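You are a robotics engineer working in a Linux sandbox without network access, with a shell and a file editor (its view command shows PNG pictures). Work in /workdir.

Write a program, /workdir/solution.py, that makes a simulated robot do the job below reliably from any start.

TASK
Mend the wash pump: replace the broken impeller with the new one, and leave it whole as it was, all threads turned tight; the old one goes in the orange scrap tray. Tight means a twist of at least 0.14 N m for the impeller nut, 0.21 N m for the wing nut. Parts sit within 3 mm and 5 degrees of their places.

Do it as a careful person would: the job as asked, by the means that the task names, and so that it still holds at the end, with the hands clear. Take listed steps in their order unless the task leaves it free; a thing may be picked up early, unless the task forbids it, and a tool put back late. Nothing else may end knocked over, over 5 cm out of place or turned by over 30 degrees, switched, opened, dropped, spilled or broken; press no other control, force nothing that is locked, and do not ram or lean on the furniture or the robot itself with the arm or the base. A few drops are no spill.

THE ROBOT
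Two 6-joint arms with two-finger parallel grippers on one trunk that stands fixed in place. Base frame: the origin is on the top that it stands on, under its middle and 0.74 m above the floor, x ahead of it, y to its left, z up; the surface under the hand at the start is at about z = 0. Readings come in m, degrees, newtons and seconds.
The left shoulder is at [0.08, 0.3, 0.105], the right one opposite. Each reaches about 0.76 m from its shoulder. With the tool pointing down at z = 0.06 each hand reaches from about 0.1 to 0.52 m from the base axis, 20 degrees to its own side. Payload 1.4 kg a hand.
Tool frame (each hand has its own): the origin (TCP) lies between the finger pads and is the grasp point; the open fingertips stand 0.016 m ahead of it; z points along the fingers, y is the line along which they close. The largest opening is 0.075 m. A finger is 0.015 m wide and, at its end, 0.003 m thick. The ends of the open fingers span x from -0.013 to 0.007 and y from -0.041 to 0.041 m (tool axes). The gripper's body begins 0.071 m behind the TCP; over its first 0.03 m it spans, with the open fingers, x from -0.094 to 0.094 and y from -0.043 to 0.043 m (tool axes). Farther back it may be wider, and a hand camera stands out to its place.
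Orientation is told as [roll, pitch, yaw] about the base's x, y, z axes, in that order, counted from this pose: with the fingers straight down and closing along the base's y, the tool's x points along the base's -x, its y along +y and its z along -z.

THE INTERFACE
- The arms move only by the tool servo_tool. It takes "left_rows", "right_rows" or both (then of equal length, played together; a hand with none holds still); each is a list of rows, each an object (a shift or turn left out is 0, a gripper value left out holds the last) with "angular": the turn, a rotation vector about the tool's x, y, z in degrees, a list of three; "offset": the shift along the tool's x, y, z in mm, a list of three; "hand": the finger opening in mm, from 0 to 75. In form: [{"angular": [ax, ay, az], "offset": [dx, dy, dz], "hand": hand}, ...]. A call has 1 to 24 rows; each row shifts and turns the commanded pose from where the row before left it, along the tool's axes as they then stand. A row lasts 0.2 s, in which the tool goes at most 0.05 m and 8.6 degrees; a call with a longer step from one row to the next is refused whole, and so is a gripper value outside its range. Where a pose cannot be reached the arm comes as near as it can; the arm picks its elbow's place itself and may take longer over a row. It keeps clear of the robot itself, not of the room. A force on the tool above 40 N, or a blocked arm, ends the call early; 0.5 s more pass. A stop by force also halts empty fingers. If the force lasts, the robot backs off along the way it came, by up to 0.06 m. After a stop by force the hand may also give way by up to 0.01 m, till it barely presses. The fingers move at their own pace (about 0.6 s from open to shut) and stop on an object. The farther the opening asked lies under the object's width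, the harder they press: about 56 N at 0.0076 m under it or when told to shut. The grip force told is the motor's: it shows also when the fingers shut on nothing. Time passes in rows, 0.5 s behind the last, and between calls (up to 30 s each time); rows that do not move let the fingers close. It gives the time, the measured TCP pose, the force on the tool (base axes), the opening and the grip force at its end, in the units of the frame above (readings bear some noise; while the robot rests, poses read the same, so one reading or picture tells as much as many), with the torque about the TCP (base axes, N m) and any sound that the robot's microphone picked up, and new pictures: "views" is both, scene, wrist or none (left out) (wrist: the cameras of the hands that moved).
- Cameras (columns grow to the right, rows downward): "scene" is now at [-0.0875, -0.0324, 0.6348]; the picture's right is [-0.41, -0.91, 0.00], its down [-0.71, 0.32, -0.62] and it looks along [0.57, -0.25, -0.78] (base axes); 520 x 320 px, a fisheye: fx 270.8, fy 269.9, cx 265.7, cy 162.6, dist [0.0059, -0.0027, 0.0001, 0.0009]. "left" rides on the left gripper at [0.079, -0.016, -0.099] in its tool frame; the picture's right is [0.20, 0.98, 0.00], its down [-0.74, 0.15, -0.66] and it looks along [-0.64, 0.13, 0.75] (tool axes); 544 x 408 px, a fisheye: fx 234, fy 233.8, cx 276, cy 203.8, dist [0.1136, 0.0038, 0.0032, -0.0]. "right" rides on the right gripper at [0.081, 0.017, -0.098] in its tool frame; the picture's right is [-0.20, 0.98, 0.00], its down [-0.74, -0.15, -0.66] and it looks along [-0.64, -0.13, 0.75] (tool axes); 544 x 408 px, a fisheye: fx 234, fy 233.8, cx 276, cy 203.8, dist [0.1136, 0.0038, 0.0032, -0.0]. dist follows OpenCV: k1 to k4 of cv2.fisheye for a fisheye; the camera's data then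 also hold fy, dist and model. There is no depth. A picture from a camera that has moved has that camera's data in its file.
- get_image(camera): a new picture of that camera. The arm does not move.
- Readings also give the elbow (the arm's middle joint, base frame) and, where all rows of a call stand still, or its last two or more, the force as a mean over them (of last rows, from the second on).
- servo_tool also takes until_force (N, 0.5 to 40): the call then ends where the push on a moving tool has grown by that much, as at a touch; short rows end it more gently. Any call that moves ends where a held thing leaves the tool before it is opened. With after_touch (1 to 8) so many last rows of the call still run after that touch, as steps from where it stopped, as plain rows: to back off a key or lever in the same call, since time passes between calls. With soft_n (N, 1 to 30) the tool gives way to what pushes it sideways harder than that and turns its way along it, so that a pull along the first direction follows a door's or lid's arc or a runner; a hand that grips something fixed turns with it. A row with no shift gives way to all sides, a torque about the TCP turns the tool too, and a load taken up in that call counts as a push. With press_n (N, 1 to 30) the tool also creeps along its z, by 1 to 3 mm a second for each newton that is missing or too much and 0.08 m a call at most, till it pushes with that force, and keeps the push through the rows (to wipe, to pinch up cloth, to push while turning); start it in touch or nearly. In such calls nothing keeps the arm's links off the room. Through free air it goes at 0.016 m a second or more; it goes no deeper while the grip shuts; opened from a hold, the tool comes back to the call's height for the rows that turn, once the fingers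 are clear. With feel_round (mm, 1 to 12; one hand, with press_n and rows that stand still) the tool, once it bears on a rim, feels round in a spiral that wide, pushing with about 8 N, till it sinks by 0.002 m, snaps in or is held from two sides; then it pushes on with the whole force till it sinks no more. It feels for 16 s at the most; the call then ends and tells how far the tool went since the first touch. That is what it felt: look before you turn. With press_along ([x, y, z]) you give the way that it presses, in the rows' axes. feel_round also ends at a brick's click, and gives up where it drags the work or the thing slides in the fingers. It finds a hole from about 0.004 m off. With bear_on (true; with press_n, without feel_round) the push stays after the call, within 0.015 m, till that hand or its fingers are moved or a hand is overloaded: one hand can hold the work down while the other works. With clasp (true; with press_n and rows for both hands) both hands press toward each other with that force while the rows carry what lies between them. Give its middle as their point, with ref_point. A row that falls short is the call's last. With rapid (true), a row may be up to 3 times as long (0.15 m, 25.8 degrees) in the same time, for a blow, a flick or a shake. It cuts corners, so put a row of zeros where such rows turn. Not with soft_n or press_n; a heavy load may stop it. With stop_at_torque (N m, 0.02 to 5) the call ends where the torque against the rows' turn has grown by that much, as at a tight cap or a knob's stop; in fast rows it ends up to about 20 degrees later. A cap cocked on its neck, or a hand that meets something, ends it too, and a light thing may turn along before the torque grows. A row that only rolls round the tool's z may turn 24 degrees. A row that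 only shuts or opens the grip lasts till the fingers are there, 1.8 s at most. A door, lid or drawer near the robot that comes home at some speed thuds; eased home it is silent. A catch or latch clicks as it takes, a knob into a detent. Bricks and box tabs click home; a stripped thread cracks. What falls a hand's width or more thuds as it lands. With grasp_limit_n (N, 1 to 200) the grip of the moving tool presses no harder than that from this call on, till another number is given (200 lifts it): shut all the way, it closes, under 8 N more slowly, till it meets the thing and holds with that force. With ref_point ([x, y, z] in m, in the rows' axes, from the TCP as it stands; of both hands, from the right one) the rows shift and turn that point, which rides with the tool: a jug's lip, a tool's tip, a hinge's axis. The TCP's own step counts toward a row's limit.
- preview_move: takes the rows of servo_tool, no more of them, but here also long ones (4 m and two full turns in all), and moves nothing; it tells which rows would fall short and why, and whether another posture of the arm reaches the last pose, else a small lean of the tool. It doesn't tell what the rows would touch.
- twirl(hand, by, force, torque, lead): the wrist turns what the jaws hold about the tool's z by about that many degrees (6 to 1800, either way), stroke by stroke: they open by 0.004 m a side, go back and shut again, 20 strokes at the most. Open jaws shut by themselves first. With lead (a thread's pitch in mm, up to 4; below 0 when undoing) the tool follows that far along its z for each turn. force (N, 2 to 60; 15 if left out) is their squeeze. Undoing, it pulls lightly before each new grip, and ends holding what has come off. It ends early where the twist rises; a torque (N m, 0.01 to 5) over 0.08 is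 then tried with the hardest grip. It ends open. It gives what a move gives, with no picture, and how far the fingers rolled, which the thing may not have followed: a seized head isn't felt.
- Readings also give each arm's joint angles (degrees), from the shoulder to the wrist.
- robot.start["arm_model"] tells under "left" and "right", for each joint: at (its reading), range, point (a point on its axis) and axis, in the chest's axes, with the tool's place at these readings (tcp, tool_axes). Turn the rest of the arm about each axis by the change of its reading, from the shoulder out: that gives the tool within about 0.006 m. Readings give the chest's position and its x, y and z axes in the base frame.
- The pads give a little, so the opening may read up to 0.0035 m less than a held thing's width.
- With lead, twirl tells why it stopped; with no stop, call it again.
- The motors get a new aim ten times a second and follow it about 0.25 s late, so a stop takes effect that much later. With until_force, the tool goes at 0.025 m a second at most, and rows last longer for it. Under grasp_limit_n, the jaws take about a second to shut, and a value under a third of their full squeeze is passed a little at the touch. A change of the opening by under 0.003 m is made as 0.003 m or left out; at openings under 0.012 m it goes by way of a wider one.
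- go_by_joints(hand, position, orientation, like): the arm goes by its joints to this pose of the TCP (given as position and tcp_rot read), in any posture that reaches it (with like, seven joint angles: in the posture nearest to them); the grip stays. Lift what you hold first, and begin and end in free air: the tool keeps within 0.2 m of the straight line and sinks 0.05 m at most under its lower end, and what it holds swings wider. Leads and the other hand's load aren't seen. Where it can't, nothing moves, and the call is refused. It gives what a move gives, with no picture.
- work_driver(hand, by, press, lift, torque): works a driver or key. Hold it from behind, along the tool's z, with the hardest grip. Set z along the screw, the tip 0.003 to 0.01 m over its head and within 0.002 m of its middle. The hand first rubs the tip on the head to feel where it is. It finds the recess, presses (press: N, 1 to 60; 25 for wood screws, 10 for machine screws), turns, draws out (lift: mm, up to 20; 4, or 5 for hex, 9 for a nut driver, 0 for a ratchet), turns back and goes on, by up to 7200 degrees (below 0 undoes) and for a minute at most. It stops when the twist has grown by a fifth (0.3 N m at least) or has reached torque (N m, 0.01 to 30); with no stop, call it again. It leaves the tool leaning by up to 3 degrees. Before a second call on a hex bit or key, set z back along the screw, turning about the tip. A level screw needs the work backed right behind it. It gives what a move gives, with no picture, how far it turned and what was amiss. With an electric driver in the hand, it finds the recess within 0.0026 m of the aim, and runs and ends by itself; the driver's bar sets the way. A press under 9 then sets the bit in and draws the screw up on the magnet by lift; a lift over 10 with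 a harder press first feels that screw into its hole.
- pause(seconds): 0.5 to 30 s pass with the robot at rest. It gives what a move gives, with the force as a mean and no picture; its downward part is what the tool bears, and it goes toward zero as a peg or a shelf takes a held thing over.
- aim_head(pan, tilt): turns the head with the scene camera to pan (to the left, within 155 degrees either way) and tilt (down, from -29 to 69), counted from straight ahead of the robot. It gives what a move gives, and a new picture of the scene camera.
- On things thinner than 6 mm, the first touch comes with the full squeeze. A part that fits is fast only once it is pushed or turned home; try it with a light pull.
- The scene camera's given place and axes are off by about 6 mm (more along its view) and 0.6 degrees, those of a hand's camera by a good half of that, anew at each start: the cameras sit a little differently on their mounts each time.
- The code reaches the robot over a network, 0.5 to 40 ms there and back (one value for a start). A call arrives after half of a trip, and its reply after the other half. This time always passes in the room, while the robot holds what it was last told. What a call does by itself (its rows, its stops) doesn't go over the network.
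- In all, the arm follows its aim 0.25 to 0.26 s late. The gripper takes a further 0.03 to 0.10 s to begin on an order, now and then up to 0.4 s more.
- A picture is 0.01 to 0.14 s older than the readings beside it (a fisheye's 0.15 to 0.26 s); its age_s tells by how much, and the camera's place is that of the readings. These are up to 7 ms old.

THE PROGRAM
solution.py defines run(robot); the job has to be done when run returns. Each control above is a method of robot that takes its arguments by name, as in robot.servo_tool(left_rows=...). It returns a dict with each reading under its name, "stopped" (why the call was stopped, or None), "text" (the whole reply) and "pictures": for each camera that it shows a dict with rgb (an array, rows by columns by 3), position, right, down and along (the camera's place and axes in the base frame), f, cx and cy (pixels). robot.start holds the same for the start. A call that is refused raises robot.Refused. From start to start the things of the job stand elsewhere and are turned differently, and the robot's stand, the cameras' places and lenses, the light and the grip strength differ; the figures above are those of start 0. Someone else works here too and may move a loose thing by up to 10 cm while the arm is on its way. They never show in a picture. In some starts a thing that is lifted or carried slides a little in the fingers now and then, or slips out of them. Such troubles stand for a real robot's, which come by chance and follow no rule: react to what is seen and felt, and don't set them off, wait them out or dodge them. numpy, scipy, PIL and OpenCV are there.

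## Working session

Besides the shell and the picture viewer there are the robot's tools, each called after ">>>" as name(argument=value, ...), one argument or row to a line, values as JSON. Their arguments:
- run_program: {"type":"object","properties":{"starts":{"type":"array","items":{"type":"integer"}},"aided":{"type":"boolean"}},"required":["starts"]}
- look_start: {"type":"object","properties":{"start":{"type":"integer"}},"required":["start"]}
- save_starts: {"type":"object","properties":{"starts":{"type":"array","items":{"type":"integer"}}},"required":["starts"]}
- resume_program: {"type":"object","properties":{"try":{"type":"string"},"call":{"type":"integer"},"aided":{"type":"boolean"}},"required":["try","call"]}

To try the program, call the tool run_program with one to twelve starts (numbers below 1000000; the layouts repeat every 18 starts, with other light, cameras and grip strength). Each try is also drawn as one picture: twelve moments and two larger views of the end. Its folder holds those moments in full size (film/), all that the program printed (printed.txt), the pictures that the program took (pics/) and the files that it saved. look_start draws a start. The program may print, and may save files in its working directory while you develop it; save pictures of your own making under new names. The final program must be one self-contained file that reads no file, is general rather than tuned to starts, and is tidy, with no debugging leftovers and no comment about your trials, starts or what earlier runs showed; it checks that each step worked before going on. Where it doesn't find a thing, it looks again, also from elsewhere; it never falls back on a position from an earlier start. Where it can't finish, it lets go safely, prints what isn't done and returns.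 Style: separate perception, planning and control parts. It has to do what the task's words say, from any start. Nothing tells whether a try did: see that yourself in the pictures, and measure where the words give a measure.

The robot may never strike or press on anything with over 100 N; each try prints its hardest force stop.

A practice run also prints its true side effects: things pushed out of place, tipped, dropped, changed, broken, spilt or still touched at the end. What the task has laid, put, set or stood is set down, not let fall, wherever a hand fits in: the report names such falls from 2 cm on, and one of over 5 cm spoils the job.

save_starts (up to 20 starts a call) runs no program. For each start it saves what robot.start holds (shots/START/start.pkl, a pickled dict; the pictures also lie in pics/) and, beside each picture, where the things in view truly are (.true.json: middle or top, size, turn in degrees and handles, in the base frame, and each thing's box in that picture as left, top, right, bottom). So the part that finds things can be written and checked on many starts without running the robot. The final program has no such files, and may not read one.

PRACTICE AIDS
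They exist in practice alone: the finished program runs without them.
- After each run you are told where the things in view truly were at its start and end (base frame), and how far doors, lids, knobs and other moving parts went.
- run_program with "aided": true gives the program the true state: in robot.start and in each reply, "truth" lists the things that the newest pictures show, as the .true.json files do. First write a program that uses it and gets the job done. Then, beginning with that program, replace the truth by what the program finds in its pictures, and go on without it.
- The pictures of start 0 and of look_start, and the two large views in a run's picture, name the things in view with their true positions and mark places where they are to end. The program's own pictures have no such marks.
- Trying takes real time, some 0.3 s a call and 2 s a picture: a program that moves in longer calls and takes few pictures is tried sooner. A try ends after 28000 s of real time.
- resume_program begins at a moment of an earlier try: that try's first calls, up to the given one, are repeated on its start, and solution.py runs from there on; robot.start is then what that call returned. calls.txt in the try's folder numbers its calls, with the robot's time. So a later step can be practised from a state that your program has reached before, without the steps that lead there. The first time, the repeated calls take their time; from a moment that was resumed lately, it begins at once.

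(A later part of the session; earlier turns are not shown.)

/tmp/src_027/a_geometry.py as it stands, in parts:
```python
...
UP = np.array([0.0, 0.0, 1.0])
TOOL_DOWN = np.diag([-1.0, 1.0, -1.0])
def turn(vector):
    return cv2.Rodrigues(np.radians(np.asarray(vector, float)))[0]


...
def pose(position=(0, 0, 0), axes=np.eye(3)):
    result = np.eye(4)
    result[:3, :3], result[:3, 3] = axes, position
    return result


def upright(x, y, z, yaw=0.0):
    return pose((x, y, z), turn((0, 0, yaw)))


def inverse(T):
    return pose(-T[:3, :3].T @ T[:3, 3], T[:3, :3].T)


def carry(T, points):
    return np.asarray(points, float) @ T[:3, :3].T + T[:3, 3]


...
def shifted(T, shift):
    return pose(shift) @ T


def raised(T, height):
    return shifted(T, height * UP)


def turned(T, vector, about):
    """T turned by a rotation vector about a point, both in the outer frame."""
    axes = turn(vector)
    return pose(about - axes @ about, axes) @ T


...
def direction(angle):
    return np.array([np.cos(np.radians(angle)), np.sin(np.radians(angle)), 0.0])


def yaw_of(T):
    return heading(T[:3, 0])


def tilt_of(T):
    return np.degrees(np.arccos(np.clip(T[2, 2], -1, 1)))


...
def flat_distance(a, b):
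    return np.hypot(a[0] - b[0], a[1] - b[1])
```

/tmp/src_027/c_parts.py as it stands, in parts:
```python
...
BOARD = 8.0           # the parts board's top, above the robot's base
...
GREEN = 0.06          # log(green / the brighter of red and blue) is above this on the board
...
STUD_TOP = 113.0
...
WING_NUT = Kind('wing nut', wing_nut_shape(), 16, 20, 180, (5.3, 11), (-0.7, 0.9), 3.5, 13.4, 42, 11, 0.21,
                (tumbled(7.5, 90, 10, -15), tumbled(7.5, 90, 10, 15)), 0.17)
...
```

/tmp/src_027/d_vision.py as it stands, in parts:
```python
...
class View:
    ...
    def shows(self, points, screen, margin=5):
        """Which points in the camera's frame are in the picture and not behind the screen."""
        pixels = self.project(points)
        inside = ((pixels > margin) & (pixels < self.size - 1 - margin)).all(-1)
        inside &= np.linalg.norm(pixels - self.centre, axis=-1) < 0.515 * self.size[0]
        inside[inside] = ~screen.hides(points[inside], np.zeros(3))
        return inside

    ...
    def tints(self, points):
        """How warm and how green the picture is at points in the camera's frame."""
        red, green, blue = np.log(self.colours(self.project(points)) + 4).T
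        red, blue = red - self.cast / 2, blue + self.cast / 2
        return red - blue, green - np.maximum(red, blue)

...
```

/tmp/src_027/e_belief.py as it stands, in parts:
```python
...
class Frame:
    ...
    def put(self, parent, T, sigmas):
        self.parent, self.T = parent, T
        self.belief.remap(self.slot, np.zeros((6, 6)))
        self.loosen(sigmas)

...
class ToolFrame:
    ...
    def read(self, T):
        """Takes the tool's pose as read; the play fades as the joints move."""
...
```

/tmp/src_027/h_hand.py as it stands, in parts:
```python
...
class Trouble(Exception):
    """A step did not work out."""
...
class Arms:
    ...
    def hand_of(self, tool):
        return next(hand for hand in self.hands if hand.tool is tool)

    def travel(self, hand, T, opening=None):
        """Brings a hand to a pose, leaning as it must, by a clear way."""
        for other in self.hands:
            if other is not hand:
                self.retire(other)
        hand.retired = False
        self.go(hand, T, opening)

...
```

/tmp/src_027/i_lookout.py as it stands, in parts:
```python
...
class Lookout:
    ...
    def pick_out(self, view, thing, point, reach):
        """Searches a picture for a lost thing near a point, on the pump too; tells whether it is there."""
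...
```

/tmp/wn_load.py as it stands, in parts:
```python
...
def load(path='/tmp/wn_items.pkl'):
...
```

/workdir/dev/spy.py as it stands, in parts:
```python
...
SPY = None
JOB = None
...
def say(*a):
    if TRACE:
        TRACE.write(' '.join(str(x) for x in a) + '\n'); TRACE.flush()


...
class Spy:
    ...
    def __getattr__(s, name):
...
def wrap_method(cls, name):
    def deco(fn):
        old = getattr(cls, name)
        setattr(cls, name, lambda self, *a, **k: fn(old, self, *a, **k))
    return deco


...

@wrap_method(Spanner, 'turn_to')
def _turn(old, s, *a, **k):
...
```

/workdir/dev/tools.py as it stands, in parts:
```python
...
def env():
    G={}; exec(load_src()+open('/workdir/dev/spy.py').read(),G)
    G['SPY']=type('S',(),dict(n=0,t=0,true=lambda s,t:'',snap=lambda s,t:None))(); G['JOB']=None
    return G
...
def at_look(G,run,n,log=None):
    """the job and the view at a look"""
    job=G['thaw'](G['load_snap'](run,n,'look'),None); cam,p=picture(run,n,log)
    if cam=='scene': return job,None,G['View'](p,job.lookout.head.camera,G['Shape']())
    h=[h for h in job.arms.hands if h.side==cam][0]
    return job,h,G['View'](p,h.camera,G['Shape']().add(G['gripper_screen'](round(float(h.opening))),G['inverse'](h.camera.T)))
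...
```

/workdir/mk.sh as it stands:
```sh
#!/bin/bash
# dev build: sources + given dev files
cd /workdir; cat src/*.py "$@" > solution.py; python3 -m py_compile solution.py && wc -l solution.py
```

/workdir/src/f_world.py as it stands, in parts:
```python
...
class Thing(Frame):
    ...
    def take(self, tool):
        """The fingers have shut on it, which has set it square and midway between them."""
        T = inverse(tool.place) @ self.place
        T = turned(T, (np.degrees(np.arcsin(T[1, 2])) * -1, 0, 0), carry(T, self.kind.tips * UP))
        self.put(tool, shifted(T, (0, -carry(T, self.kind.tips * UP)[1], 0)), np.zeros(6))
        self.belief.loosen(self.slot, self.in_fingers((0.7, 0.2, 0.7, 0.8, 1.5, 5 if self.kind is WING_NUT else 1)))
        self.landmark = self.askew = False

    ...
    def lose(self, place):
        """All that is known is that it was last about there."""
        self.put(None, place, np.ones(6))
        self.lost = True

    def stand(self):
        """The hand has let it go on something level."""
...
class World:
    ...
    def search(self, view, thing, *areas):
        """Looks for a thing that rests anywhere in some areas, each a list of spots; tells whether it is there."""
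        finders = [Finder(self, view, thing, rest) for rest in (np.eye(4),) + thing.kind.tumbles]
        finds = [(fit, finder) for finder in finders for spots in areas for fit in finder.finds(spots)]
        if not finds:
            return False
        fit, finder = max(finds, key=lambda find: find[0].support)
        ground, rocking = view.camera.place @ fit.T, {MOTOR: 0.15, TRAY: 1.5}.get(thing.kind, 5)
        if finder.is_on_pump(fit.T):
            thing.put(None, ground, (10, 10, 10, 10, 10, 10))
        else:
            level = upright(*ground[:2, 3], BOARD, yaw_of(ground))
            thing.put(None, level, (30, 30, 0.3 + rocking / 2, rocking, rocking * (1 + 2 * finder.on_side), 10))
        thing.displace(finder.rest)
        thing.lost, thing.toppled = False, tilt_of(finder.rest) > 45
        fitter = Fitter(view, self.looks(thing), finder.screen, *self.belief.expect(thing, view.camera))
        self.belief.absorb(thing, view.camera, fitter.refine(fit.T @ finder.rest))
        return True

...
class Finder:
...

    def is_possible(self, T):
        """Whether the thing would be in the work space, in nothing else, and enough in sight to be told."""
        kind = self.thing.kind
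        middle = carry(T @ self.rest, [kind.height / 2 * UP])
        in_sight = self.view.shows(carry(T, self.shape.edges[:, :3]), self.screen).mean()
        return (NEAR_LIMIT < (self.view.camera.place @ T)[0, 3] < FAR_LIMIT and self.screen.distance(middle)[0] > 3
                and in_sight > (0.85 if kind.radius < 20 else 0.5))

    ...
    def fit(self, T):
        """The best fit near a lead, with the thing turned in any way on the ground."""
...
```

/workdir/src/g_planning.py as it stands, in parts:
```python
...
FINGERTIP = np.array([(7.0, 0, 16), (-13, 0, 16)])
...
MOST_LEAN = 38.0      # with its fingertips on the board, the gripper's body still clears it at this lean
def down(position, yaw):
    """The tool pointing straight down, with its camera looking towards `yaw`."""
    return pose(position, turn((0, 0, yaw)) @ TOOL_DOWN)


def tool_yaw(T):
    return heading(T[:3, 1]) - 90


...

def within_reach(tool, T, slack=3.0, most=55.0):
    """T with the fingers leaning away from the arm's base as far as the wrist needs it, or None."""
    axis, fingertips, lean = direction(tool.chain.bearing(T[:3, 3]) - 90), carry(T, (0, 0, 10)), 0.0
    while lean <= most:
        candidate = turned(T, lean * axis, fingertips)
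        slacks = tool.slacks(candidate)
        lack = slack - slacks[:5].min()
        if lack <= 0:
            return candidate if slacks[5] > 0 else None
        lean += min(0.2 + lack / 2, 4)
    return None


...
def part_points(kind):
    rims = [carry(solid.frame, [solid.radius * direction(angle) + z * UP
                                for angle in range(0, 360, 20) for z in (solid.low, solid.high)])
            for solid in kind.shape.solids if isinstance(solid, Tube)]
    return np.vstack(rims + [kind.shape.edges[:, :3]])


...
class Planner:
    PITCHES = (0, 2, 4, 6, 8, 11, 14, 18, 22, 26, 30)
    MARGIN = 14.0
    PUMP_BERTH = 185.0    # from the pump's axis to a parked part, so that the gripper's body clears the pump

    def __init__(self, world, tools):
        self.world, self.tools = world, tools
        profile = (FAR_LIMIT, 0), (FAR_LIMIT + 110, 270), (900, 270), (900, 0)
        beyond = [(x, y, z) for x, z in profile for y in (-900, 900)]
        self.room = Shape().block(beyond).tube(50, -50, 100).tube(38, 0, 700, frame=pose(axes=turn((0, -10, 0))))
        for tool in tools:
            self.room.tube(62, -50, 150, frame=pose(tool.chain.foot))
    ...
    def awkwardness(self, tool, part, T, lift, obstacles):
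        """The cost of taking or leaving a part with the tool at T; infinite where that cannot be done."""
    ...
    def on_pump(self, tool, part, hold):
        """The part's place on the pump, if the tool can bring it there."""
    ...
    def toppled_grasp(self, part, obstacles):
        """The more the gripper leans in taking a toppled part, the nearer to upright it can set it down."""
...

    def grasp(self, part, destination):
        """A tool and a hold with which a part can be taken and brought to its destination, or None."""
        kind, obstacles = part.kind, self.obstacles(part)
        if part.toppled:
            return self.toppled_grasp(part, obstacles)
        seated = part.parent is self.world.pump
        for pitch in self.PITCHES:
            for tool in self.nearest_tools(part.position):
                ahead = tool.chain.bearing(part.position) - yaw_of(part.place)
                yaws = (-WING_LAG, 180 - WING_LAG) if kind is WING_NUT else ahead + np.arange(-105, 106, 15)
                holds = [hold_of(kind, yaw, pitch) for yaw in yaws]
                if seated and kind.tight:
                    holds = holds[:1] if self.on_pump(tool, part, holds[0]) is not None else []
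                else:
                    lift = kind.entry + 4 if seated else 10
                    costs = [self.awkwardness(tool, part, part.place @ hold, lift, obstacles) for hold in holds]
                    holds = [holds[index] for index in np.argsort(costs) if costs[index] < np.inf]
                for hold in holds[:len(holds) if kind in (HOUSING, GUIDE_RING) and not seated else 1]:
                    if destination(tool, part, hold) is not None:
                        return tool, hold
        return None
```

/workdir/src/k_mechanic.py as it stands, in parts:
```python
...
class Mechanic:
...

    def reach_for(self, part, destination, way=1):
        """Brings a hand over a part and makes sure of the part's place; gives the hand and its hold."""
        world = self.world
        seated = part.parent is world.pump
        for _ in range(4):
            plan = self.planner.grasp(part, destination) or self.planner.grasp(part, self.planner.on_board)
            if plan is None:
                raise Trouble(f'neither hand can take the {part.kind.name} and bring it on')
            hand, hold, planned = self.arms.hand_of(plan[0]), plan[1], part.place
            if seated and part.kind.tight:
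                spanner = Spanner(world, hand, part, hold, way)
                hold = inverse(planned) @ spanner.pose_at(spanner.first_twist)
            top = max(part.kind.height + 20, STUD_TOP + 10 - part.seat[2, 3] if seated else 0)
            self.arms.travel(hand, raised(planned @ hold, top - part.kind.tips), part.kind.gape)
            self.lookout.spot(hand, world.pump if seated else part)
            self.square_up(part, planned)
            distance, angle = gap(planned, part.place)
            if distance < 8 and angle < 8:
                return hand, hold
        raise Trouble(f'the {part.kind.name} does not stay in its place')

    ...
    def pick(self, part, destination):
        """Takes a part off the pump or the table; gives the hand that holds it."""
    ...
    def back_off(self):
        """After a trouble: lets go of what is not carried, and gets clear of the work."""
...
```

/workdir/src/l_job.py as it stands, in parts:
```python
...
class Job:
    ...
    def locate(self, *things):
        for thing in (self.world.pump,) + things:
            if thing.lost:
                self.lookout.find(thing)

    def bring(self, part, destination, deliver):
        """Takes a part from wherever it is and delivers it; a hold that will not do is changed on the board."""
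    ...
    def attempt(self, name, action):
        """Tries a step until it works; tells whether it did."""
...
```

View /workdir/v/pics.png

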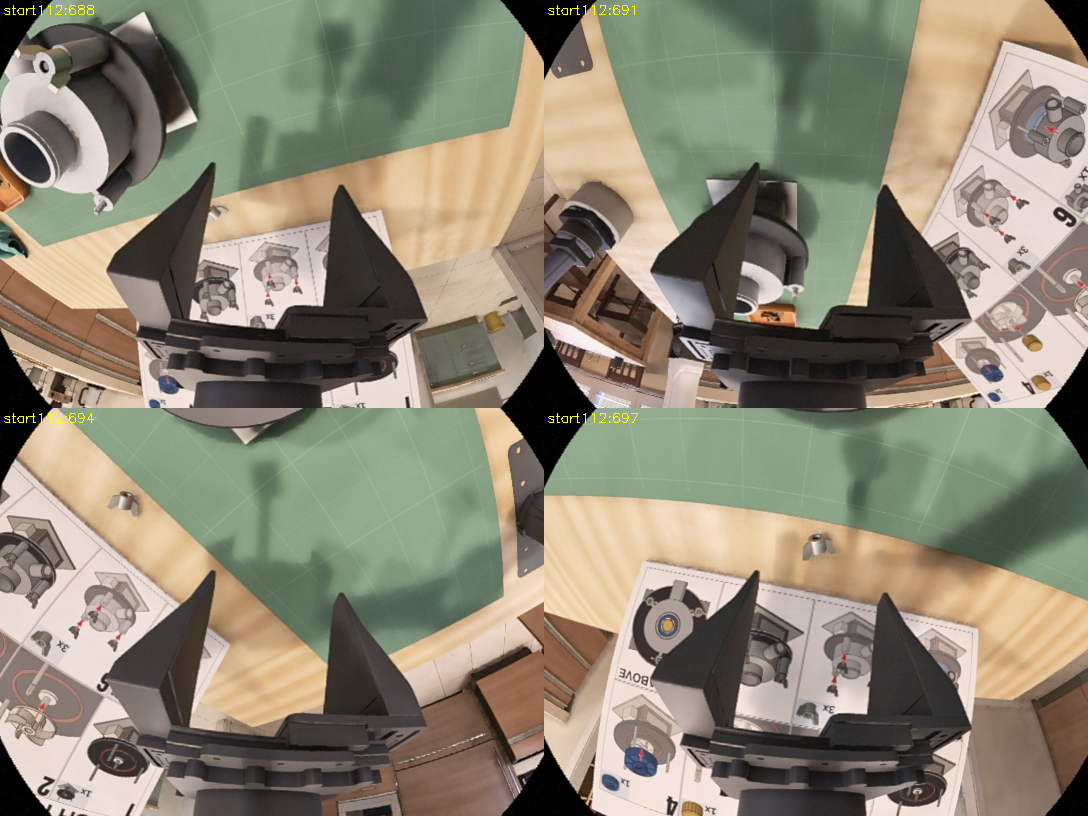

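```bash
cd /workdir; cp -r src /tmp/src_028; grep -n "toppled" src/*.py dev/*.py | cut -c1-190; cat /tmp/ed.py; sed -n 1,45p dev/spy.py; sed -n 1,70p src/a_geometry.py
```

```text
src/f_world.py:20:        self.lost, self.toppled = True, False
src/f_world.py:183:        thing.lost, thing.toppled = False, tilt_of(finder.rest) > 45
src/f_world.py:196:        part.landmark = part.toppled = False
src/g_planning.py:26:def toppled_hold(part, yaw, side, lean):
src/g_planning.py:37:    """The tool's pose over a spot on the ground that brings the toppled part in it nearest to upright."""
src/g_planning.py:227:    def toppled_grasp(self, part, obstacles):
src/g_planning.py:228:        """The more the gripper leans in taking a toppled part, the nearer to upright it can set it down."""
src/g_planning.py:230:        plans = [(tool, toppled_hold(part, yaw, side, lean), lean)
src/g_planning.py:239:        if part.toppled:
src/g_planning.py:240:            return self.toppled_grasp(part, obstacles)
src/h_hand.py:74:        return self.squeeze > 5 and -2.5 < self.opening - part.kind.width < (22 if part.toppled else 2.5)
src/k_mechanic.py:42:        guard = {'until_force': 8} if part.toppled else {}
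src/k_mechanic.py:56:        elif part.toppled:
src/k_mechanic.py:123:        """Sets a toppled part on the board, tipped so far that it should fall on its foot, and finds it again."""
src/l_job.py:34:            if part.toppled:
dev/spy.py:41:    for t in job.world.things: t.__dict__.setdefault('toppled', False)
dev/spy.py:159:    say(f"   search@{SPY.n} {thing.kind.name} {'ok' if ok else 'NO'} {'TOPPLED ' if thing.toppled else ''}{' '.join(FOUND)} at {thing.position.round(1)} yaw {yaw_of(thing.plac
def sub(path, old, new, count=1):
    s = open(path).read()
    assert s.count(old) >= 1, (path, old)
    open(path, 'w').write(s.replace(old, new, count))


# ---------------------------------------------------------------- dev wrapper
import io, os, pickle, time, traceback
cv2.setNumThreads(1)
np.set_printoptions(precision=2, suppress=True, linewidth=220)
RESUME = None      # (try, call)
STOP_AFTER = 99    # step
TIME_CAP = 2200
Job.ATTEMPTS = 6
TRACE = None
SPY = None
JOB = None
NAMES = {'motor': 'wash pump motor', 'scrap tray': 'orange scrap tray', 'housing': 'pump housing',
         'old impeller': 'broken impeller'}


def say(*a):
    if TRACE:
        TRACE.write(' '.join(str(x) for x in a) + '\n'); TRACE.flush()


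def _shared():
    return {k: v for k, v in globals().items() if isinstance(v, (type, Kind)) and getattr(v, '__module__', '') == Kind.__module__}


def freeze(job):
    by_id = {id(v): k for k, v in _shared().items()}
    by_id[id(job.lookout.head.robot)] = '#robot'; by_id[id(job.world.cells)] = '#cells'
    class P(pickle.Pickler):
        def persistent_id(s, o): return by_id.get(id(o))
    f = io.BytesIO(); P(f, 4).dump(job)
    return f.getvalue()


def thaw(data, robot):
    class U(pickle.Unpickler):
        def persistent_load(s, k):
            return robot if k == '#robot' else World().cells if k == '#cells' else globals()[k]
    job = U(io.BytesIO(data)).load()
    for t in job.world.things: t.__dict__.setdefault('toppled', False)
    for h in job.arms.hands: h.__dict__.setdefault('gentle', False); h.chain.__dict__.setdefault('foot', h.chain.points[0] * (1, 1, 0))
    job.lookout.everywhere = spots_near(((NEAR_LIMIT + FAR_LIMIT) / 2, 0), 620)
    return job

"""Mends the wash pump: takes it apart, scraps the broken impeller, fits the new one and screws all tight again.

Perception fits the parts' edges to the pictures, and keeps the parts' places and the arms' errors in one filter.
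Planning chooses the hand, the hold, a free place on the board and a clear way.
Control moves the arms, works the nuts, and checks each step by sight and by touch.
"""

from contextlib import suppress
from dataclasses import dataclass
from functools import cached_property, lru_cache, partial
from itertools import islice

import cv2
import numpy as np
from scipy.spatial import ConvexHull
from scipy.spatial.transform import Rotation

# ======================================================================================
# Geometry. Lengths are mm, angles degrees, poses 4 x 4 matrices.
# ======================================================================================

UP = np.array([0.0, 0.0, 1.0])
TOOL_DOWN = np.diag([-1.0, 1.0, -1.0])


def turn(vector):
    return cv2.Rodrigues(np.radians(np.asarray(vector, float)))[0]


def turn_vector(matrix):
    return Rotation.from_matrix(matrix).as_rotvec(degrees=True)


def squared(matrix):
    """The rotation nearest to a matrix of rounded axes."""
    left, _, right = np.linalg.svd(matrix)
    return left @ right


def pose(position=(0, 0, 0), axes=np.eye(3)):
    result = np.eye(4)
    result[:3, :3], result[:3, 3] = axes, position
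    return result


def upright(x, y, z, yaw=0.0):
    return pose((x, y, z), turn((0, 0, yaw)))


def inverse(T):
    return pose(-T[:3, :3].T @ T[:3, 3], T[:3, :3].T)


def carry(T, points):
    return np.asarray(points, float) @ T[:3, :3].T + T[:3, 3]


def nudge(step):
    """The pose that shifts by step[:3] and turns by step[3:]."""
    return pose(step[:3], turn(step[3:6]))


def step_of(T):
    return np.r_[T[:3, 3], turn_vector(T[:3, :3])]


def shifted(T, shift):
    return pose(shift) @ T
```

```bash
cd /workdir; cat dev/fake.py | head -150; cat dev/fakeall.sh; ls dev
```

```text
"""A kinematic stand-in for the robot, to catch slips of the pen before a real try. usage: fake.py layout"""
import os; os.environ['OMP_NUM_THREADS']='1'; os.environ['OPENBLAS_NUM_THREADS']='1'
import pickle,json,sys,numpy as np
sys.path.insert(0,'/workdir/dev'); from tools import load_src
N=int(sys.argv[1]); REAL=len(sys.argv)>2
exec(load_src())
TRUTH={}
for f in ('scene','right','left'):
    for t in json.load(open(f'/workdir/shots/{N}/pics/000_{f}.true.json'))['things']: TRUTH.setdefault(t['name'],t)
LAY=pickle.load(open('/workdir/dev/layouts.pkl','rb'))[N]
if os.environ.get('LAY'): LAY=json.loads(os.environ['LAY'])
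def fake_search(w,view,thing,*areas):
    key={'motor':'pump','scrap tray':'tray','new impeller':'new'}[thing.kind.name]
    x,y,yaw=LAY[key]; thing.put(None,upright(x,y,BOARD,yaw),np.ones(6)*.5); thing.lost=False; return True
def fake_map(w,view,within=None):
    c=w.cells; ok=(abs(c[:,0]-270)<143)&(abs(c[:,1]-LAY['pump'][1])<408)
    w.bare[:]=ok
real_see=World.see
def fake_see(w,view,thing):
    if REAL: real_see(w,view,thing)
    return True
World.search=fake_search; World.map_board=fake_map; World.see=fake_see; _sf=World.see_fingers; World.see_fingers=lambda *a:(_sf(*a),True)[1]
if not REAL: World.turn_scores=lambda w,v,t:np.eye(36)[(N*7+int(t.seat[1,3]))%36]
NUT=[None]
_init=Spanner.__init__
def init(s,*a): _init(s,*a); NUT[0]=s
Spanner.__init__=init
exec(open('/workdir/dev/spy.py').read())
class Fake:
    class Refused(Exception): pass
    def __init__(s,n):
        s.start=pickle.load(open(f'/workdir/shots/{n}/start.pkl','rb'))
        s.r={k:v for k,v in s.start.items() if k!='pictures'}; s.T={}; s.M={}; s.t=0; s.w={}
        for h in ('left','right'):
            s.T[h]=pose(np.array(s.r[h+'_position'])*1000,Rotation.from_euler('xyz',s.r[h+'_tcp_rot'],degrees=True).as_matrix()@TOOL_DOWN); s.M[h]=inverse(s.T[h])@camera_pose(s.start['pictures'][h])
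    def reply(s):
        for h,T in s.T.items(): s.r[h+'_position']=T[:3,3]/1000; s.r[h+'_tcp_rot']=Rotation.from_matrix(T[:3,:3]@TOOL_DOWN).as_euler('xyz',degrees=True)
        s.r['t']=s.t; s.r['text']=''; return dict(s.r)
    def servo_tool(s,**kw):
        s.r['stopped']=None
        for h in s.T:
            rows=kw.get(h+'_rows',[]); assert len(rows)<=24; k=3 if kw.get('rapid') else 1
            rolled=0
            for r in rows:
                o,a=r.get('offset',[0,0,0]),r.get('angular',[0,0,0]); assert np.linalg.norm(o)<=50*k and np.linalg.norm(a)<=8.6*k,r
                assert all(type(x) is float for x in list(o)+list(a)) or not ('offset' in r),r
                s.T[h]=s.T[h]@nudge(np.r_[o,a]); s.t+=.2; rolled+=a[2]
                if 'hand' in r:
                    assert 0<=r['hand']<=75; tip=carry(s.T[h],(0,0,14))
                    near=[t for t in JOB.world.things if t.kind.width and not t.lost and np.linalg.norm(carry(t.place,t.kind.tips*UP)-tip)<9]
                    near=min(near,key=lambda t:np.linalg.norm(carry(t.place,t.kind.tips*UP)-tip)).kind.width if near else 0
                    s.r[h+'_opening']=max(r['hand'],near)/1000; s.r[h+'_grasp_force']=np.clip(7.4*(near-r['hand']),0,53); s.t+=.4
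                if 'stop_at_torque' in kw and NUT[0].nut.unwound-rolled/360<0.1: s.r['stopped']='torque'; break
            if rows:
                sp=NUT[0]; tz=0
                if sp and s.r[h+'_grasp_force']>5 and flat_distance(sp.nut.position,s.T[h][:3,3])<10: tz=0.05+max(0,(0.05-(sp.nut.unwound-rolled/360)))*2.3
                s.r[h+'_wrist_torque']=[0,0,tz]
        s.t+=.5; return s.reply()
    def go_by_joints(s,hand,position,orientation,like):
        s.T[hand]=pose(np.array(position)*1000,Rotation.from_euler('xyz',orientation,degrees=True).as_matrix()@TOOL_DOWN); s.r['stopped']=None; s.t+=.8; return s.reply()
    def get_image(s,camera):
        p=dict(s.start['pictures'][camera]); p['rgb']=np.full_like(p['rgb'],90)
        if camera in s.T:
            C=s.T[camera]@s.M[camera]; p.update(position=C[:3,3]/1000,right=C[:3,0],down=C[:3,1],along=C[:3,2])
        return dict(stopped=None,text='',pictures={camera:p})
    def aim_head(s,pan,tilt): return dict(s.reply(),pictures=s.get_image('scene')['pictures'])
os.makedirs(f'/tmp/fake{N}',exist_ok=True); os.chdir(f'/tmp/fake{N}')
Spy.snap=lambda s,tag: None if tag!='step' else thaw(freeze(JOB),s)
_route=Planner.route
def route(p,tool,start,goal,points):
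    r=_route(p,tool,start,goal,points)
    if r is None:
        pickle.dump((freeze(JOB),start,goal,points,tool.camera_side),open('/tmp/noroute.pkl','wb'))
        print('noroute',start[:3,3],goal[:3,3],tool_yaw(start),tool_yaw(goal))
        if os.environ.get('HALT'): raise SystemExit
    return r
Planner.route=route
run(Fake(N))
#!/bin/bash
cd /workdir
f(){ for n in "$@"; do echo "== $n $(HALT=1 python3 dev/fake.py $n 2>&1 | cut -c1-110 | uniq | tail -4 | tr '\n' '|')"; done; }
(f 0 1 3 4 5 6 12 14 15 > /tmp/fa.txt & f 2 7 8 9 10 11 13 16 17 > /tmp/fb.txt; wait); cat /tmp/fa.txt /tmp/fb.txt
cal.py
cal2.py
calrep.py
collect.py
crops.py
drops.py
exp_limit.py
exp_ramp.py
fake.py
fakeall.sh
fits_011_start0.pkl
fits_011_start1.pkl
fits_011_start5.pkl
fits_011_start6.pkl
innov.py
layouts.pkl
old
sag.py
seen.pkl
spy.py
tc.sh
test_find.py
tools.py
tr.sh
```

```bash
cd /workdir; cat > /tmp/e1.py <<'EOF'
import sys,re; sys.path.insert(0,'/tmp'); from ed import sub
P='src/g_planning.py'; s=open(P).read()
a=s.index('def toppled_hold'); b=s.index('def within_reach')
s=s[:a]+'''def salvaging_hold(part, yaw, lean):
    """A hold on a nut however it lies, with the fingertips on the ground and leaning about the line of closing."""
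    T = turned(down(np.zeros(3), yaw), lean * direction(yaw + 90), np.zeros(3))
    T = shifted(T, carry(part.place, 0.65 * part.kind.height * UP) - carry(T, FINGERTIP.mean(0)))
    drop = carry(T, FINGERTIP)[:, 2].min() - carry(part.place, part_points(part.kind))[:, 2].min() + 1
    return inverse(part.place) @ shifted(T, -drop * T[:3, 2] / T[2, 2])


def righting_lean(hold):
    """The lean of the tool that brings a part that is held so nearest to upright, if it makes much of a difference."""
    leaning = [pose(axes=turn((0, lean, 0)) @ TOOL_DOWN) for lean in np.linspace(-MOST_LEAN, MOST_LEAN, 11)]
    return min(leaning, key=lambda T: tilt_of(T @ inverse(hold)) + 20 * abs(T[0, 2]))


def righting_pose(part):
    """The tool's pose over a spot on the ground, for standing up the part in it."""
    T = righting_lean(inverse(part.T))
    points = carry(T @ part.T, part_points(part.kind))
    return shifted(T, -np.r_[points[:, :2].mean(0), min(points[:, 2].min(), carry(T, FINGERTIP)[:, 2].min())])


'''+s[b:]
a=s.index('    def toppled_grasp'); b=s.index('    def grasp(')
s=s[:a]+'''    def salvaging_grasp(self, nut):
        """A tool and a hold for a nut that is astray, from which it comes down as upright as can be; or None."""
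        obstacles, options = self.obstacles(nut), []
        for yaw in yaw_of(nut.place) + np.arange(0, 360, 30):
            for lean in self.LEANS:
                hold = salvaging_hold(nut, yaw, lean)
                tilt = max(tilt_of(righting_lean(hold) @ inverse(hold)), 26)
                options += [(self.awkwardness(tool, nut, nut.place @ hold, 10, obstacles) + tilt + abs(lean) / 8,
                             tool, hold) for tool in self.tools]
        cost, tool, hold = min(options, key=lambda option: option[0])
        return (tool, hold) if cost < np.inf else None

'''+s[b:]
s=s.replace('''        if part.toppled:
            return self.toppled_grasp(part, obstacles)
''','')
s=s.replace('''    MARGIN = 14.0
''','''    LEANS = (-34, -26, -18, -10, 0, 10, 18, 26, 34)
    MARGIN = 14.0
''')
open(P,'w').write(s)

F='src/f_world.py'
sub(F,'''        self.lost, self.toppled = True, False
''','''        self.lost = True
        self.astray = False       # of a loose nut: whether it has fallen over, or its usual hold has no room
''')
sub(F,'thing.lost, thing.toppled = False','thing.lost, thing.astray = False')
sub(F,'part.landmark = part.toppled = False','part.landmark = part.astray = False')
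sub(F,'''        T = turned(T, (np.degrees(np.arcsin(T[1, 2])) * -1, 0, 0), carry(T, self.kind.tips * UP))
        self.put(tool, shifted(T, (0, -carry(T, self.kind.tips * UP)[1], 0)), np.zeros(6))
''','''        if not self.astray:
            T = turned(T, (-np.degrees(np.arcsin(T[1, 2])), 0, 0), carry(T, self.kind.tips * UP))
            T = shifted(T, (0, -carry(T, self.kind.tips * UP)[1], 0))
        self.put(tool, T, np.zeros(6))
''')
sub('src/h_hand.py','''        return self.squeeze > 5 and -2.5 < self.opening - part.kind.width < (22 if part.toppled else 2.5)
''','''        least, most = (-8, 22) if part.astray else (-2.5, 2.5)
        return self.squeeze > 5 and least < self.opening - part.kind.width < most
''')
K='src/k_mechanic.py'
sub(K,'''    def reach_for(self, part, destination, way=1):''','''    def choose_grasp(self, part, destination):
        """The best way to take a part: straight to its destination, by way of the board, or anyhow."""
        planner, plan = self.planner, None
        if not part.astray:
            plan = planner.grasp(part, destination) or planner.grasp(part, planner.on_board)
        if plan is None and part.kind.tight and part.parent is None:
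            part.astray, plan = True, planner.salvaging_grasp(part)
        if plan is None:
            part.lost = part.parent is None
            raise Trouble(f'neither hand can take the {part.kind.name} and bring it on')
        return self.arms.hand_of(plan[0]), plan[1]

    def reach_for(self, part, destination, way=1):''')
sub(K,'''            plan = self.planner.grasp(part, destination) or self.planner.grasp(part, self.planner.on_board)
            if plan is None:
                raise Trouble(f'neither hand can take the {part.kind.name} and bring it on')
            hand, hold, planned = self.arms.hand_of(plan[0]), plan[1], part.place
''','''            (hand, hold), planned = self.choose_grasp(part, destination), part.place
''')
sub(K,"if part.toppled else {}","if part.astray else {}")
sub(K,"elif part.toppled:","elif part.astray:")
sub(K,"Sets a toppled part on the board, tipped so far that it should fall on its foot, and finds it again.","Sets a salvaged nut on the board, tipped so far that it should fall on its foot, and finds it again.")
sub('src/l_job.py','if part.toppled:','if part.astray:')
D='dev/spy.py'
sub(D,"t.__dict__.setdefault('toppled', False)","t.__dict__.setdefault('astray', t.__dict__.get('toppled', False))")
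sub(D,"if thing.toppled else","if thing.astray else")
sub(D,"@wrap_method(Spanner, 'turn_to')",'''@wrap_method(Planner, 'salvaging_grasp')
def _salvage(old, p, part):
    t0 = time.process_time(); plan = old(p, part); T = plan and part.place @ plan[1]
    say(f"   salvage {part.kind.name}:", plan and f"{'right' if plan[0].camera_side > 0 else 'left'} yaw {tool_yaw(T):.0f} (part {yaw_of(part.place):.0f}) lean {np.degrees(np.arcsin(T[2, 0])):.0f} after {tilt_of(righting_lean(plan[1]) @ inverse(plan[1])):.0f}", f"{time.process_time() - t0:.1f}s")
    return plan


@wrap_method(Spanner, 'turn_to')''')
EOF
python3 /tmp/e1.py; sed -n 1,60p src/e_belief.py
```

```text
# ======================================================================================
# Perception: one Kalman filter over the arms' errors and the places of all things
# ======================================================================================

class Belief:
    """The joint covariance of the small errors of all frames."""

    SHAPE_NOISE = spread((0.15, 0.15, 0.15, 0.08, 0.08, 0.12))

    def __init__(self):
        self.covariance = np.zeros((0, 0))
        self.members = []

    def enrol(self, member, size):
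        start = len(self.covariance)
        self.covariance = np.pad(self.covariance, (0, size))
        self.members.append(member)
        return slice(start, start + size)

    def remap(self, slot, matrix):
        """The errors in the slot become the matrix times what they were."""
        self.covariance[slot, :] = matrix @ self.covariance[slot, :]
        self.covariance[:, slot] = self.covariance[:, slot] @ matrix.T

    def loosen(self, slot, covariance):
        self.covariance[slot, slot] += covariance

    def relation(self, frame, observer):
        """A frame's pose in the observer's frame, and how that changes with the errors."""
        T, rates = frame.locate()
        origin, origin_rates = observer.locate()
        return inverse(origin) @ T, adjoint(inverse(T)) @ (rates - origin_rates)

    def expect(self, frame, observer):
        T, rates = self.relation(frame, observer)
        return T, rates @ self.covariance @ rates.T + self.SHAPE_NOISE

    def absorb(self, frame, observer, fit):
        """Takes in a fit that was made with `expect` as its prior."""
        T, rates = self.relation(frame, observer)
        link = self.covariance @ rates.T
        prior = rates @ link + self.SHAPE_NOISE
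        gain = link @ np.linalg.inv(prior)
        target = fit.T
        change = np.zeros(len(link))
        for _ in range(2):
            step = gain @ (step_of(inverse(T) @ target) + rates @ change) - change
            change += step
            for member in self.members:
                member.correct(step[member.slot])
            T = self.relation(frame, observer)[0]
        shrink = np.linalg.solve(np.eye(6) + fit.information @ prior, fit.information)
        self.covariance -= link @ shrink @ link.T
        self.covariance = (self.covariance + self.covariance.T) / 2


class Frame:
    """A pose within a parent frame, or within the base frame if there is no parent."""

    def __init__(self, belief, parent=None, T=np.eye(4), sigmas=np.zeros(6)):
```

```bash
cd /workdir; cat > /tmp/e2.py <<'EOF'
import sys,re; sys.path.insert(0,'/tmp'); from ed import sub
F='src/f_world.py'
sub(F,"level = upright(*ground[:2, 3], BOARD, yaw_of(ground))","level = upright(*ground[:2, 3], 0 if finder.is_off_board(fit.T) else BOARD, yaw_of(ground))")
sub(F,'''    def is_possible(self, T):''','''    def is_off_board(self, T):
        """Whether a small thing has the bare table round it."""
        radius = self.thing.kind.radius
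        around = carry(T, [(radius + 10) * direction(angle) for angle in range(0, 360, 30)])
        around = around[self.view.shows(around, self.screen)]
        return radius < 50 and len(around) > 5 and np.mean(self.view.tints(around)[1] > GREEN) < 0.4

    def is_possible(self, T):''')
EOF
python3 /tmp/e2.py; cat > /tmp/top.py <<'EOF'
import sys; sys.path.insert(0,'dev')
from tools import *
import numpy as np
np.set_printoptions(precision=1,suppress=True,linewidth=200)
G=env(); G['say']=print
globals().update({k:v for k,v in G.items() if not k.startswith('__') and k not in('picture',)})
job,h,v=at_look(G,'028_start112',697); G['JOB']=job
w=job.world; nut=[n for n in w.nuts if n.parent is None][0]
print(job.lookout.pick_out(v,nut,nut.position,0), nut.position, yaw_of(nut.place), tilt_of(nut.place), carry(nut.place,10*UP))
P=job.arms.planner
P.salvaging_grasp(nut)
# coverage map: where on the table can a nut on its side be salvaged?
G['say']=lambda *a:None
rng=np.random.default_rng(0)
import time
print('pump',w.pump.position)
for x in range(100,490,35):
    line=''
    for y in range(-420,421,60):
        n=0
        if flat_distance((x,y,0),w.pump.position)<62: line+='  P'; continue
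        for k in range(2):
            nut.put(None,upright(x,y,BOARD if 125<x<415 else 0,rng.uniform(0,360))@WING_NUT.tumbles[0],np.ones(6))
            n+=P.salvaging_grasp(nut) is not None
        line+=f'  {n}'
    print(x,line,flush=True)
EOF
time python3 /tmp/top.py
```

```text
   search@0 wing nut ok TOPPLED [] [0.73] [0.7] at [430.6  15.8   7.9] yaw 106.8 tilt 89.0 3.7s 
True [430.58  15.78   7.89] 106.76468245775733 88.9695100971982 [440.14  18.72   8.07]
   salvage wing nut: left yaw -133 (part 107) lean 0 after 57 1.2s
pump [260.32   0.06   8.17]
100   2  0  0  0  2  2  2  2  2  2  2  0  0  0  2
135   2  2  0  1  2  2  2  0  2  2  2  2  0  2  2
170   2  1  0  2  2  2  2  1  2  2  2  2  2  2  2
205   2  2  2  2  2  2  2  P  2  2  2  2  2  2  2
240   2  2  2  2  2  2  0  P  0  2  2  2  2  2  2
275   2  2  1  2  2  2  P  P  P  2  2  2  2  2  2
310   2  2  2  2  2  2  2  P  2  2  2  2  2  2  2
345   2  2  2  2  2  2  2  2  2  2  2  2  2  2  2
380   2  2  2  2  2  2  2  2  2  2  2  2  2  2  2
415   2  2  2  2  2  2  2  2  2  2  2  2  2  2  2
450   2  2  2  2  2  2  2  2  2  2  2  2  2  2  2
485   0  1  2  1  1  0  0  0  0  0  0  0  1  0  1
real	7m26.639s
user	7m24.395s
sys	0m0.161s
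```

```bash
cd /workdir; cat > dev/droptest.py <<'EOF'


# ---------------------------------------------------------------- dev: many injected drops
TIME_CAP = 2000
Job.ATTEMPTS = 4
ARMED = [None]
ROUNDS = {'wing nut': 2, 'impeller nut': 4, 'housing': 0, 'guide ring': 0, 'old impeller': 0}
_steps = Job.steps


def _servo(s, **kw):
    send = Spy.__getattr__(s, 'servo_tool')
    key = next(k for k in kw if k.endswith('_rows')); hand = next(h for h in JOB.arms.hands if key.startswith(h.side))
    if hand.load and ARMED[0] is not None:
        rows = [dict(r) for r in kw[key] if r]
        if ARMED[0] >= len(rows) and len(kw[key]) == 24 and kw[key][-1]:
            ARMED[0] -= len(rows); return send(**kw)
        rows = rows[:max(1, min(20, ARMED[0]))] or [{}]; ARMED[0] = None
        rows[-1]['hand'] = hand.load.kind.width + 6.0
        r = dict(send(**{key: rows + [{}, {}, {}, {'hand': hand.load.kind.width - 4.5}]}))
        say('!!!!!! INJECTED DROP', hand.load.kind.name, np.array(r[hand.side + '_position']) * 1000)
        r['stopped'] = 'the held thing has left the tool'
        return r
    return send(**kw)


Spy.servo_tool = _servo


def _rows(old, h, readings, pace, swing):
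    rows = old(h, readings, pace, swing)
    if SHARE[0] is not None and h.load and pace == 40.0:
        ARMED[0], SHARE[0] = max(1, int(round(SHARE[0] * len(rows)))), None
    return rows


SHARE = [None]
wrap_method(Hand, 'rows_along')(_rows)


def _drop(job, part, rng):
    world = job.world
    if part.lost or part.astray or part.held or getattr(part, 'dead', False): return
    hand = job.mechanic.pick(part, job.arms.planner.on_pump)
    place = job.arms.planner.on_pump(hand.tool, part, inverse(part.T))
    place = world.pump.place @ part.seat if place is None else place
    SHARE[0] = min(1.0, rng.uniform(0.15, 1.1))
    try:
        job.arms.travel(hand, raised(place, max(part.kind.entry, STUD_TOP - part.seat[2, 3]) + 12) @ inverse(part.T))
    except Trouble:
        SHARE[0] = ARMED[0] = None; job.mechanic.back_off()


def _recover(job, part):
    job.locate(part)
    job.bring(part, job.arms.planner.on_board, job.mechanic.park)


def _run(job):
    rng = np.random.default_rng(int(abs(job.arms.hands[0].reading[0, 3]) * 1e3 + time.time()) % 2 ** 31)
    steps, world = _steps(job), job.world
    parts = [None, None] + world.nuts + [world.housing, world.ring, world.cap]
    for job.done in range(job.done, 8):
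        if not job.attempt(*steps[job.done]): print('FAILED', steps[job.done][0]); return
        part = parts[job.done]
        for n in range(ROUNDS[part.kind.name] if part else 0):
            job.attempt('drop the ' + part.kind.name, partial(_drop, job, part, rng))
            n0 = SPY.n; ok = job.attempt('recover the ' + part.kind.name, partial(_recover, job, part))
            text = f'RESULT {part.kind.name} {"ok" if ok else "FAILED"} calls {n0}-{SPY.n}'; print(text); say(text)
            if not ok:
                if part.held: job.attempt('lay down', partial(job.mechanic.lay_down, job.arms.hand_of(part.parent)))
                break


Job.run = _run
EOF
./mk.sh dev/spy.py dev/droptest.py
```

```text
2575 solution.py
```

>>> run_program(
  starts=[0,5,4,13],
  aided=true,
)

```text
start 0: the program ran to its end; ended at 1974 s after 649 calls; force stops 0; side effects: none; picture: runs/029_start0/film.png
truly, at the start (base frame, m): new impeller middle [0.222, -0.261, 0.015], turned 57.0 degrees; guide ring middle [0.26, -0.1, 0.091], turned -90.0 degrees; pump housing middle [0.253, -0.1, 0.104], turned -90.0 degrees; wing nut middle [0.32, -0.1, 0.12], turned -90.0 degrees; wing nut middle [0.226, -0.051, 0.12], turned -90.0 degrees; wing nut middle [0.226, -0.149, 0.12], turned -90.0 degrees; scrap top [0.229, -0.386, 0.012], turned 171.0 degrees; orange scrap tray middle [0.229, -0.386, 0.019], turned 171.0 degrees; wash pump motor middle [0.26, -0.1, 0.065], turned -90.0 degrees; pump leaflet middle [0.602, -0.124, 0.133], turned -90.0 degrees; green parts board middle [0.27, -0.1, 0.004], turned -90.0 degrees; teal t-shirt middle [0.311, -0.667, 0.032], its own corners (two of the hem, then the upper outer ends) [[0.315, -0.746, 0.001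], [0.307, -0.674, 0.001], [0.409, -0.618, 0.001], [0.234, -0.722, 0.001]], the middle of its top edge [0.333, -0.583, 0.005], 21% lying open
truly, at the end (base frame, m): new impeller middle [0.222, -0.261, 0.015], turned 58.0 degrees; guide ring middle [0.265, -0.097, 0.091], turned -89.0 degrees; pump housing middle [0.258, -0.096, 0.104], turned -90.0 degrees; impeller nut middle [0.264, -0.097, 0.099], turned -89.0 degrees; wing nut middle [0.359, -0.126, 0.018], turned -147.0 degrees; wing nut middle [0.27, -0.165, 0.084], turned -49.0 degrees; wing nut middle [0.23, -0.146, 0.12], turned 93.0 degrees; scrap top [0.229, -0.386, 0.012], turned 171.0 degrees; wash pump motor middle [0.264, -0.097, 0.065], turned -90.0 degrees; green parts board middle [0.27, -0.1, 0.004], turned -90.0 degrees; orange scrap tray middle [0.229, -0.386, 0.019], turned 171.0 degrees; pump leaflet middle [0.602, -0.124, 0.133], turned -90.0 degrees
RESULT wing nut ok calls 126-153
Trying to recover the wing nut: the wing nut has slipped out of the fingers.
Trying to recover the wing nut: the wing nut is stuck.
Trying to recover the wing nut: the wing nut is stuck.
Trying to recover the wing nut: the wing nut is stuck.
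RESULT wing nut FAILED calls 169-269
Trying to take off the wing nut: the fingers have caught on the wing nut.
Trying to take off the wing nut: the fingers do not get hold of the wing nut.
RESULT wing nut ok calls 386-411
Trying to recover the wing nut: the wing nut is not where it was.
Trying to recover the wing nut: neither hand can take the wing nut and bring it on.
Trying to recover the wing nut: neither hand can take the wing nut and bring it on.
Trying to recover the wing nut: neither hand can take the wing nut and bring it on.
RESULT wing nut FAILED calls 426-473
Trying to recover the wing nut: neither hand can take the wing nut and bring it on.
Trying to recover the wing nut: neither hand can take the wing nut and bring it on.
Trying to recover the wing nut: neither hand can take the wing nut and bring it on.
Trying to recover the wing nut: neither hand can take the wing nut and bring it on.
RESULT wing nut FAILED calls 548-594
Trying to take off the housing: the housing is stuck.
Trying to take off the housing: the housing is stuck.
Trying to take off the housing: the housing is stuck.
Trying to take off the housing: the housing is stuck.
FAILED take off the housing
t 1974 calls 649 cpu 1049

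start 5: the program ran to its end; ended at 2010 s after 512 calls; force stops 0; side effects: none; picture: runs/029_start5/film.png
truly, at the start (base frame, m): new impeller middle [0.254, -0.142, 0.015], turned -99.0 degrees; guide ring middle [0.26, 0.05, 0.091], turned -90.0 degrees; pump housing middle [0.253, 0.05, 0.104], turned -90.0 degrees; wing nut middle [0.32, 0.05, 0.12], turned -90.0 degrees; wing nut middle [0.226, 0.099, 0.12], turned -90.0 degrees; wing nut middle [0.226, 0.001, 0.12], turned -90.0 degrees; scrap top [0.25, -0.26, 0.012], turned -90.0 degrees; orange scrap tray middle [0.25, -0.26, 0.019], turned -90.0 degrees; teal t-shirt middle [0.311, -0.517, 0.032], its own corners (two of the hem, then the upper outer ends) [[0.315, -0.596, 0.001], [0.307, -0.524, 0.001], [0.409, -0.468, 0.001], [0.234, -0.572, 0.001]], the middle of its top edge [0.333, -0.433, 0.005], 21% lying open; wash pump motor middle [0.26, 0.05, 0.065], turned -90.0 degrees; green parts board middle [0.27, 0.05, 0.004], turned -90.0 degrees; pump leaflet middle [0.595, 0.05, 0.133], turned -90.0 degrees
truly, at the end (base frame, m): new impeller middle [0.254, -0.142, 0.015], turned -99.0 degrees; pump housing middle [0.254, 0.05, 0.104], turned -90.0 degrees; wing nut middle [0.377, 0.192, 0.015], turned 130.0 degrees; wing nut middle [0.385, 0.208, 0.018], turned 30.0 degrees; wing nut middle [0.226, 0.001, 0.12], turned -90.0 degrees; scrap top [0.25, -0.26, 0.012], turned -90.0 degrees; orange scrap tray middle [0.25, -0.26, 0.019], turned -90.0 degrees; wash pump motor middle [0.26, 0.05, 0.065], turned -90.0 degrees; green parts board middle [0.27, 0.05, 0.004], turned -90.0 degrees; teal t-shirt middle [0.311, -0.517, 0.032], its own corners (two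 of the hem, then the upper outer ends) [[0.315, -0.596, 0.001], [0.307, -0.524, 0.001], [0.409, -0.468, 0.001], [0.234, -0.572, 0.001]], the middle of its top edge [0.333, -0.433, 0.005], 21% lying open; pump leaflet middle [0.595, 0.05, 0.133], turned -90.0 degrees
Trying to recover the wing nut: the wing nut has slipped out of the fingers.
Trying to recover the wing nut: the wing nut cannot be found.
Trying to recover the wing nut: the wing nut cannot be found.
Trying to recover the wing nut: the wing nut cannot be found.
RESULT wing nut FAILED calls 122-373
Trying to take off the wing nut: the place for the wing nut is not free.
Trying to recover the wing nut: the wing nut cannot be found.
stopped on purpose
t 2010 calls 512 cpu 1255

start 4: the program ran to its end; ended at 1528 s after 773 calls; force stops 0; side effects: none; picture: runs/029_start4/film.png
truly, at the start (base frame, m): new impeller middle [0.132, -0.069, 0.015], turned -125.0 degrees; pump housing middle [0.253, 0.0, 0.104], turned -90.0 degrees; wing nut middle [0.32, 0.0, 0.12], turned -90.0 degrees; wing nut middle [0.226, 0.049, 0.12], turned -90.0 degrees; wing nut middle [0.226, -0.049, 0.12], turned -90.0 degrees; scrap top [0.25, -0.31, 0.012], turned -90.0 degrees; orange scrap tray middle [0.25, -0.31, 0.019], turned -90.0 degrees; teal t-shirt middle [0.311, -0.567, 0.032], its own corners (two of the hem, then the upper outer ends) [[0.315, -0.646, 0.001], [0.307, -0.574, 0.001], [0.409, -0.518, 0.001], [0.234, -0.622, 0.001]], the middle of its top edge [0.333, -0.483, 0.005], 21% lying open; pump leaflet middle [0.596, 0.024, 0.133], turned -91.0 degrees; wash pump motor middle [0.26, 0.0, 0.065], turned -90.0 degrees; green parts board middle [0.27, 0.0, 0.004], turned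 -90.0 degrees
truly, at the end (base frame, m): new impeller middle [0.132, -0.069, 0.015], turned -125.0 degrees; guide ring middle [0.215, 0.169, 0.025], turned -134.0 degrees; pump housing middle [0.237, -0.162, 0.038], turned -90.0 degrees; impeller nut middle [0.317, -0.082, 0.019], turned 32.0 degrees; wing nut middle [0.365, 0.154, 0.018], turned -6.0 degrees; wing nut middle [0.365, 0.215, 0.018], turned 6.0 degrees; wing nut middle [0.365, -0.161, 0.018], turned -135.0 degrees; broken impeller middle [0.26, 0.0, 0.085], turned -90.0 degrees; scrap top [0.25, -0.31, 0.012], turned -90.0 degrees; wash pump motor middle [0.26, 0.0, 0.065], turned -90.0 degrees; green parts board middle [0.27, 0.0, 0.004], turned -90.0 degrees; orange scrap tray middle [0.25, -0.31, 0.019], turned -90.0 degrees; pump leaflet middle [0.596, 0.024, 0.133], turned -91.0 degrees
RESULT wing nut ok calls 127-158
Trying to recover the wing nut: there is no clear way for the left arm.
Trying to recover the wing nut: the fingers have missed the wing nut.
RESULT wing nut ok calls 174-245
RESULT wing nut ok calls 314-340
RESULT wing nut ok calls 356-383
RESULT wing nut ok calls 459-487
RESULT wing nut ok calls 502-552
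RESULT impeller nut ok calls 669-701
Trying to recover the impeller nut: something is in the way of the impeller nut.
RESULT impeller nut ok calls 715-747
Trying to recover the impeller nut: there is no clear way for the right arm.
Trying to recover the impeller nut: there is no clear way for the right arm.
Trying to recover the impeller nut: there is no clear way for the right arm.
Trying to recover the impeller nut: there is no clear way for the right arm.
RESULT impeller nut FAILED calls 763-773
t 1528 calls 773 cpu 399

start 13: the program ran to its end; ended at 2008 s after 918 calls; force stops 0; side effects: none; picture: runs/029_start13/film.png
truly, at the start (base frame, m): new impeller middle [0.228, -0.179, 0.015], turned -29.0 degrees; guide ring middle [0.26, -0.05, 0.091], turned -90.0 degrees; pump housing middle [0.253, -0.05, 0.104], turned -90.0 degrees; wing nut middle [0.32, -0.05, 0.12], turned -90.0 degrees; wing nut middle [0.226, -0.001, 0.12], turned -90.0 degrees; wing nut middle [0.226, -0.099, 0.12], turned -90.0 degrees; scrap top [0.25, -0.36, 0.012], turned -90.0 degrees; orange scrap tray middle [0.25, -0.36, 0.019], turned -90.0 degrees; pump leaflet middle [0.598, -0.138, 0.133], turned -91.0 degrees; wash pump motor middle [0.26, -0.05, 0.065], turned -90.0 degrees; green parts board middle [0.27, -0.05, 0.004], turned -90.0 degrees; teal t-shirt middle [0.311, -0.617, 0.032], its own corners (two of the hem, then the upper outer ends) [[0.315, -0.696, 0.001], [0.307, -0.624, 0.001], [0.409, -0.568, 0.001], [0.234, -0.672, 0.001]], the middle of its top edge [0.333, -0.533, 0.005], 21% lying open
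truly, at the end (base frame, m): new impeller middle [0.228, -0.179, 0.015], turned -29.0 degrees; guide ring middle [0.334, 0.202, 0.025], turned -50.0 degrees; pump housing middle [0.224, 0.11, 0.038], turned -90.0 degrees; impeller nut middle [0.262, -0.108, 0.085], turned -170.0 degrees; wing nut middle [0.376, -0.193, 0.018], turned -141.0 degrees; wing nut middle [0.364, 0.127, 0.018], turned 172.0 degrees; wing nut middle [0.379, -0.25, 0.018], turned -152.0 degrees; broken impeller middle [0.26, -0.05, 0.085], turned -90.0 degrees; scrap top [0.25, -0.36, 0.012], turned -90.0 degrees; wash pump motor middle [0.26, -0.05, 0.065], turned -90.0 degrees; green parts board middle [0.27, -0.05, 0.004], turned -90.0 degrees; orange scrap tray middle [0.25, -0.36, 0.019], turned -90.0 degrees; pump leaflet middle [0.598, -0.138, 0.133], turned -91.0 degrees
RESULT wing nut ok calls 128-176
RESULT wing nut ok calls 192-243
Trying to recover the wing nut: the fingers have missed the wing nut.
RESULT wing nut ok calls 319-423
RESULT wing nut ok calls 438-489
RESULT wing nut ok calls 566-593
Trying to recover the wing nut: the wing nut has slipped out of the fingers.
Trying to recover the wing nut: the wing nut has slipped out of the fingers.
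Trying to recover the wing nut: the wing nut has slipped out of the fingers.
RESULT wing nut ok calls 608-725
RESULT impeller nut ok calls 842-870
stopped on purpose
t 2008 calls 918 cpu 652
```

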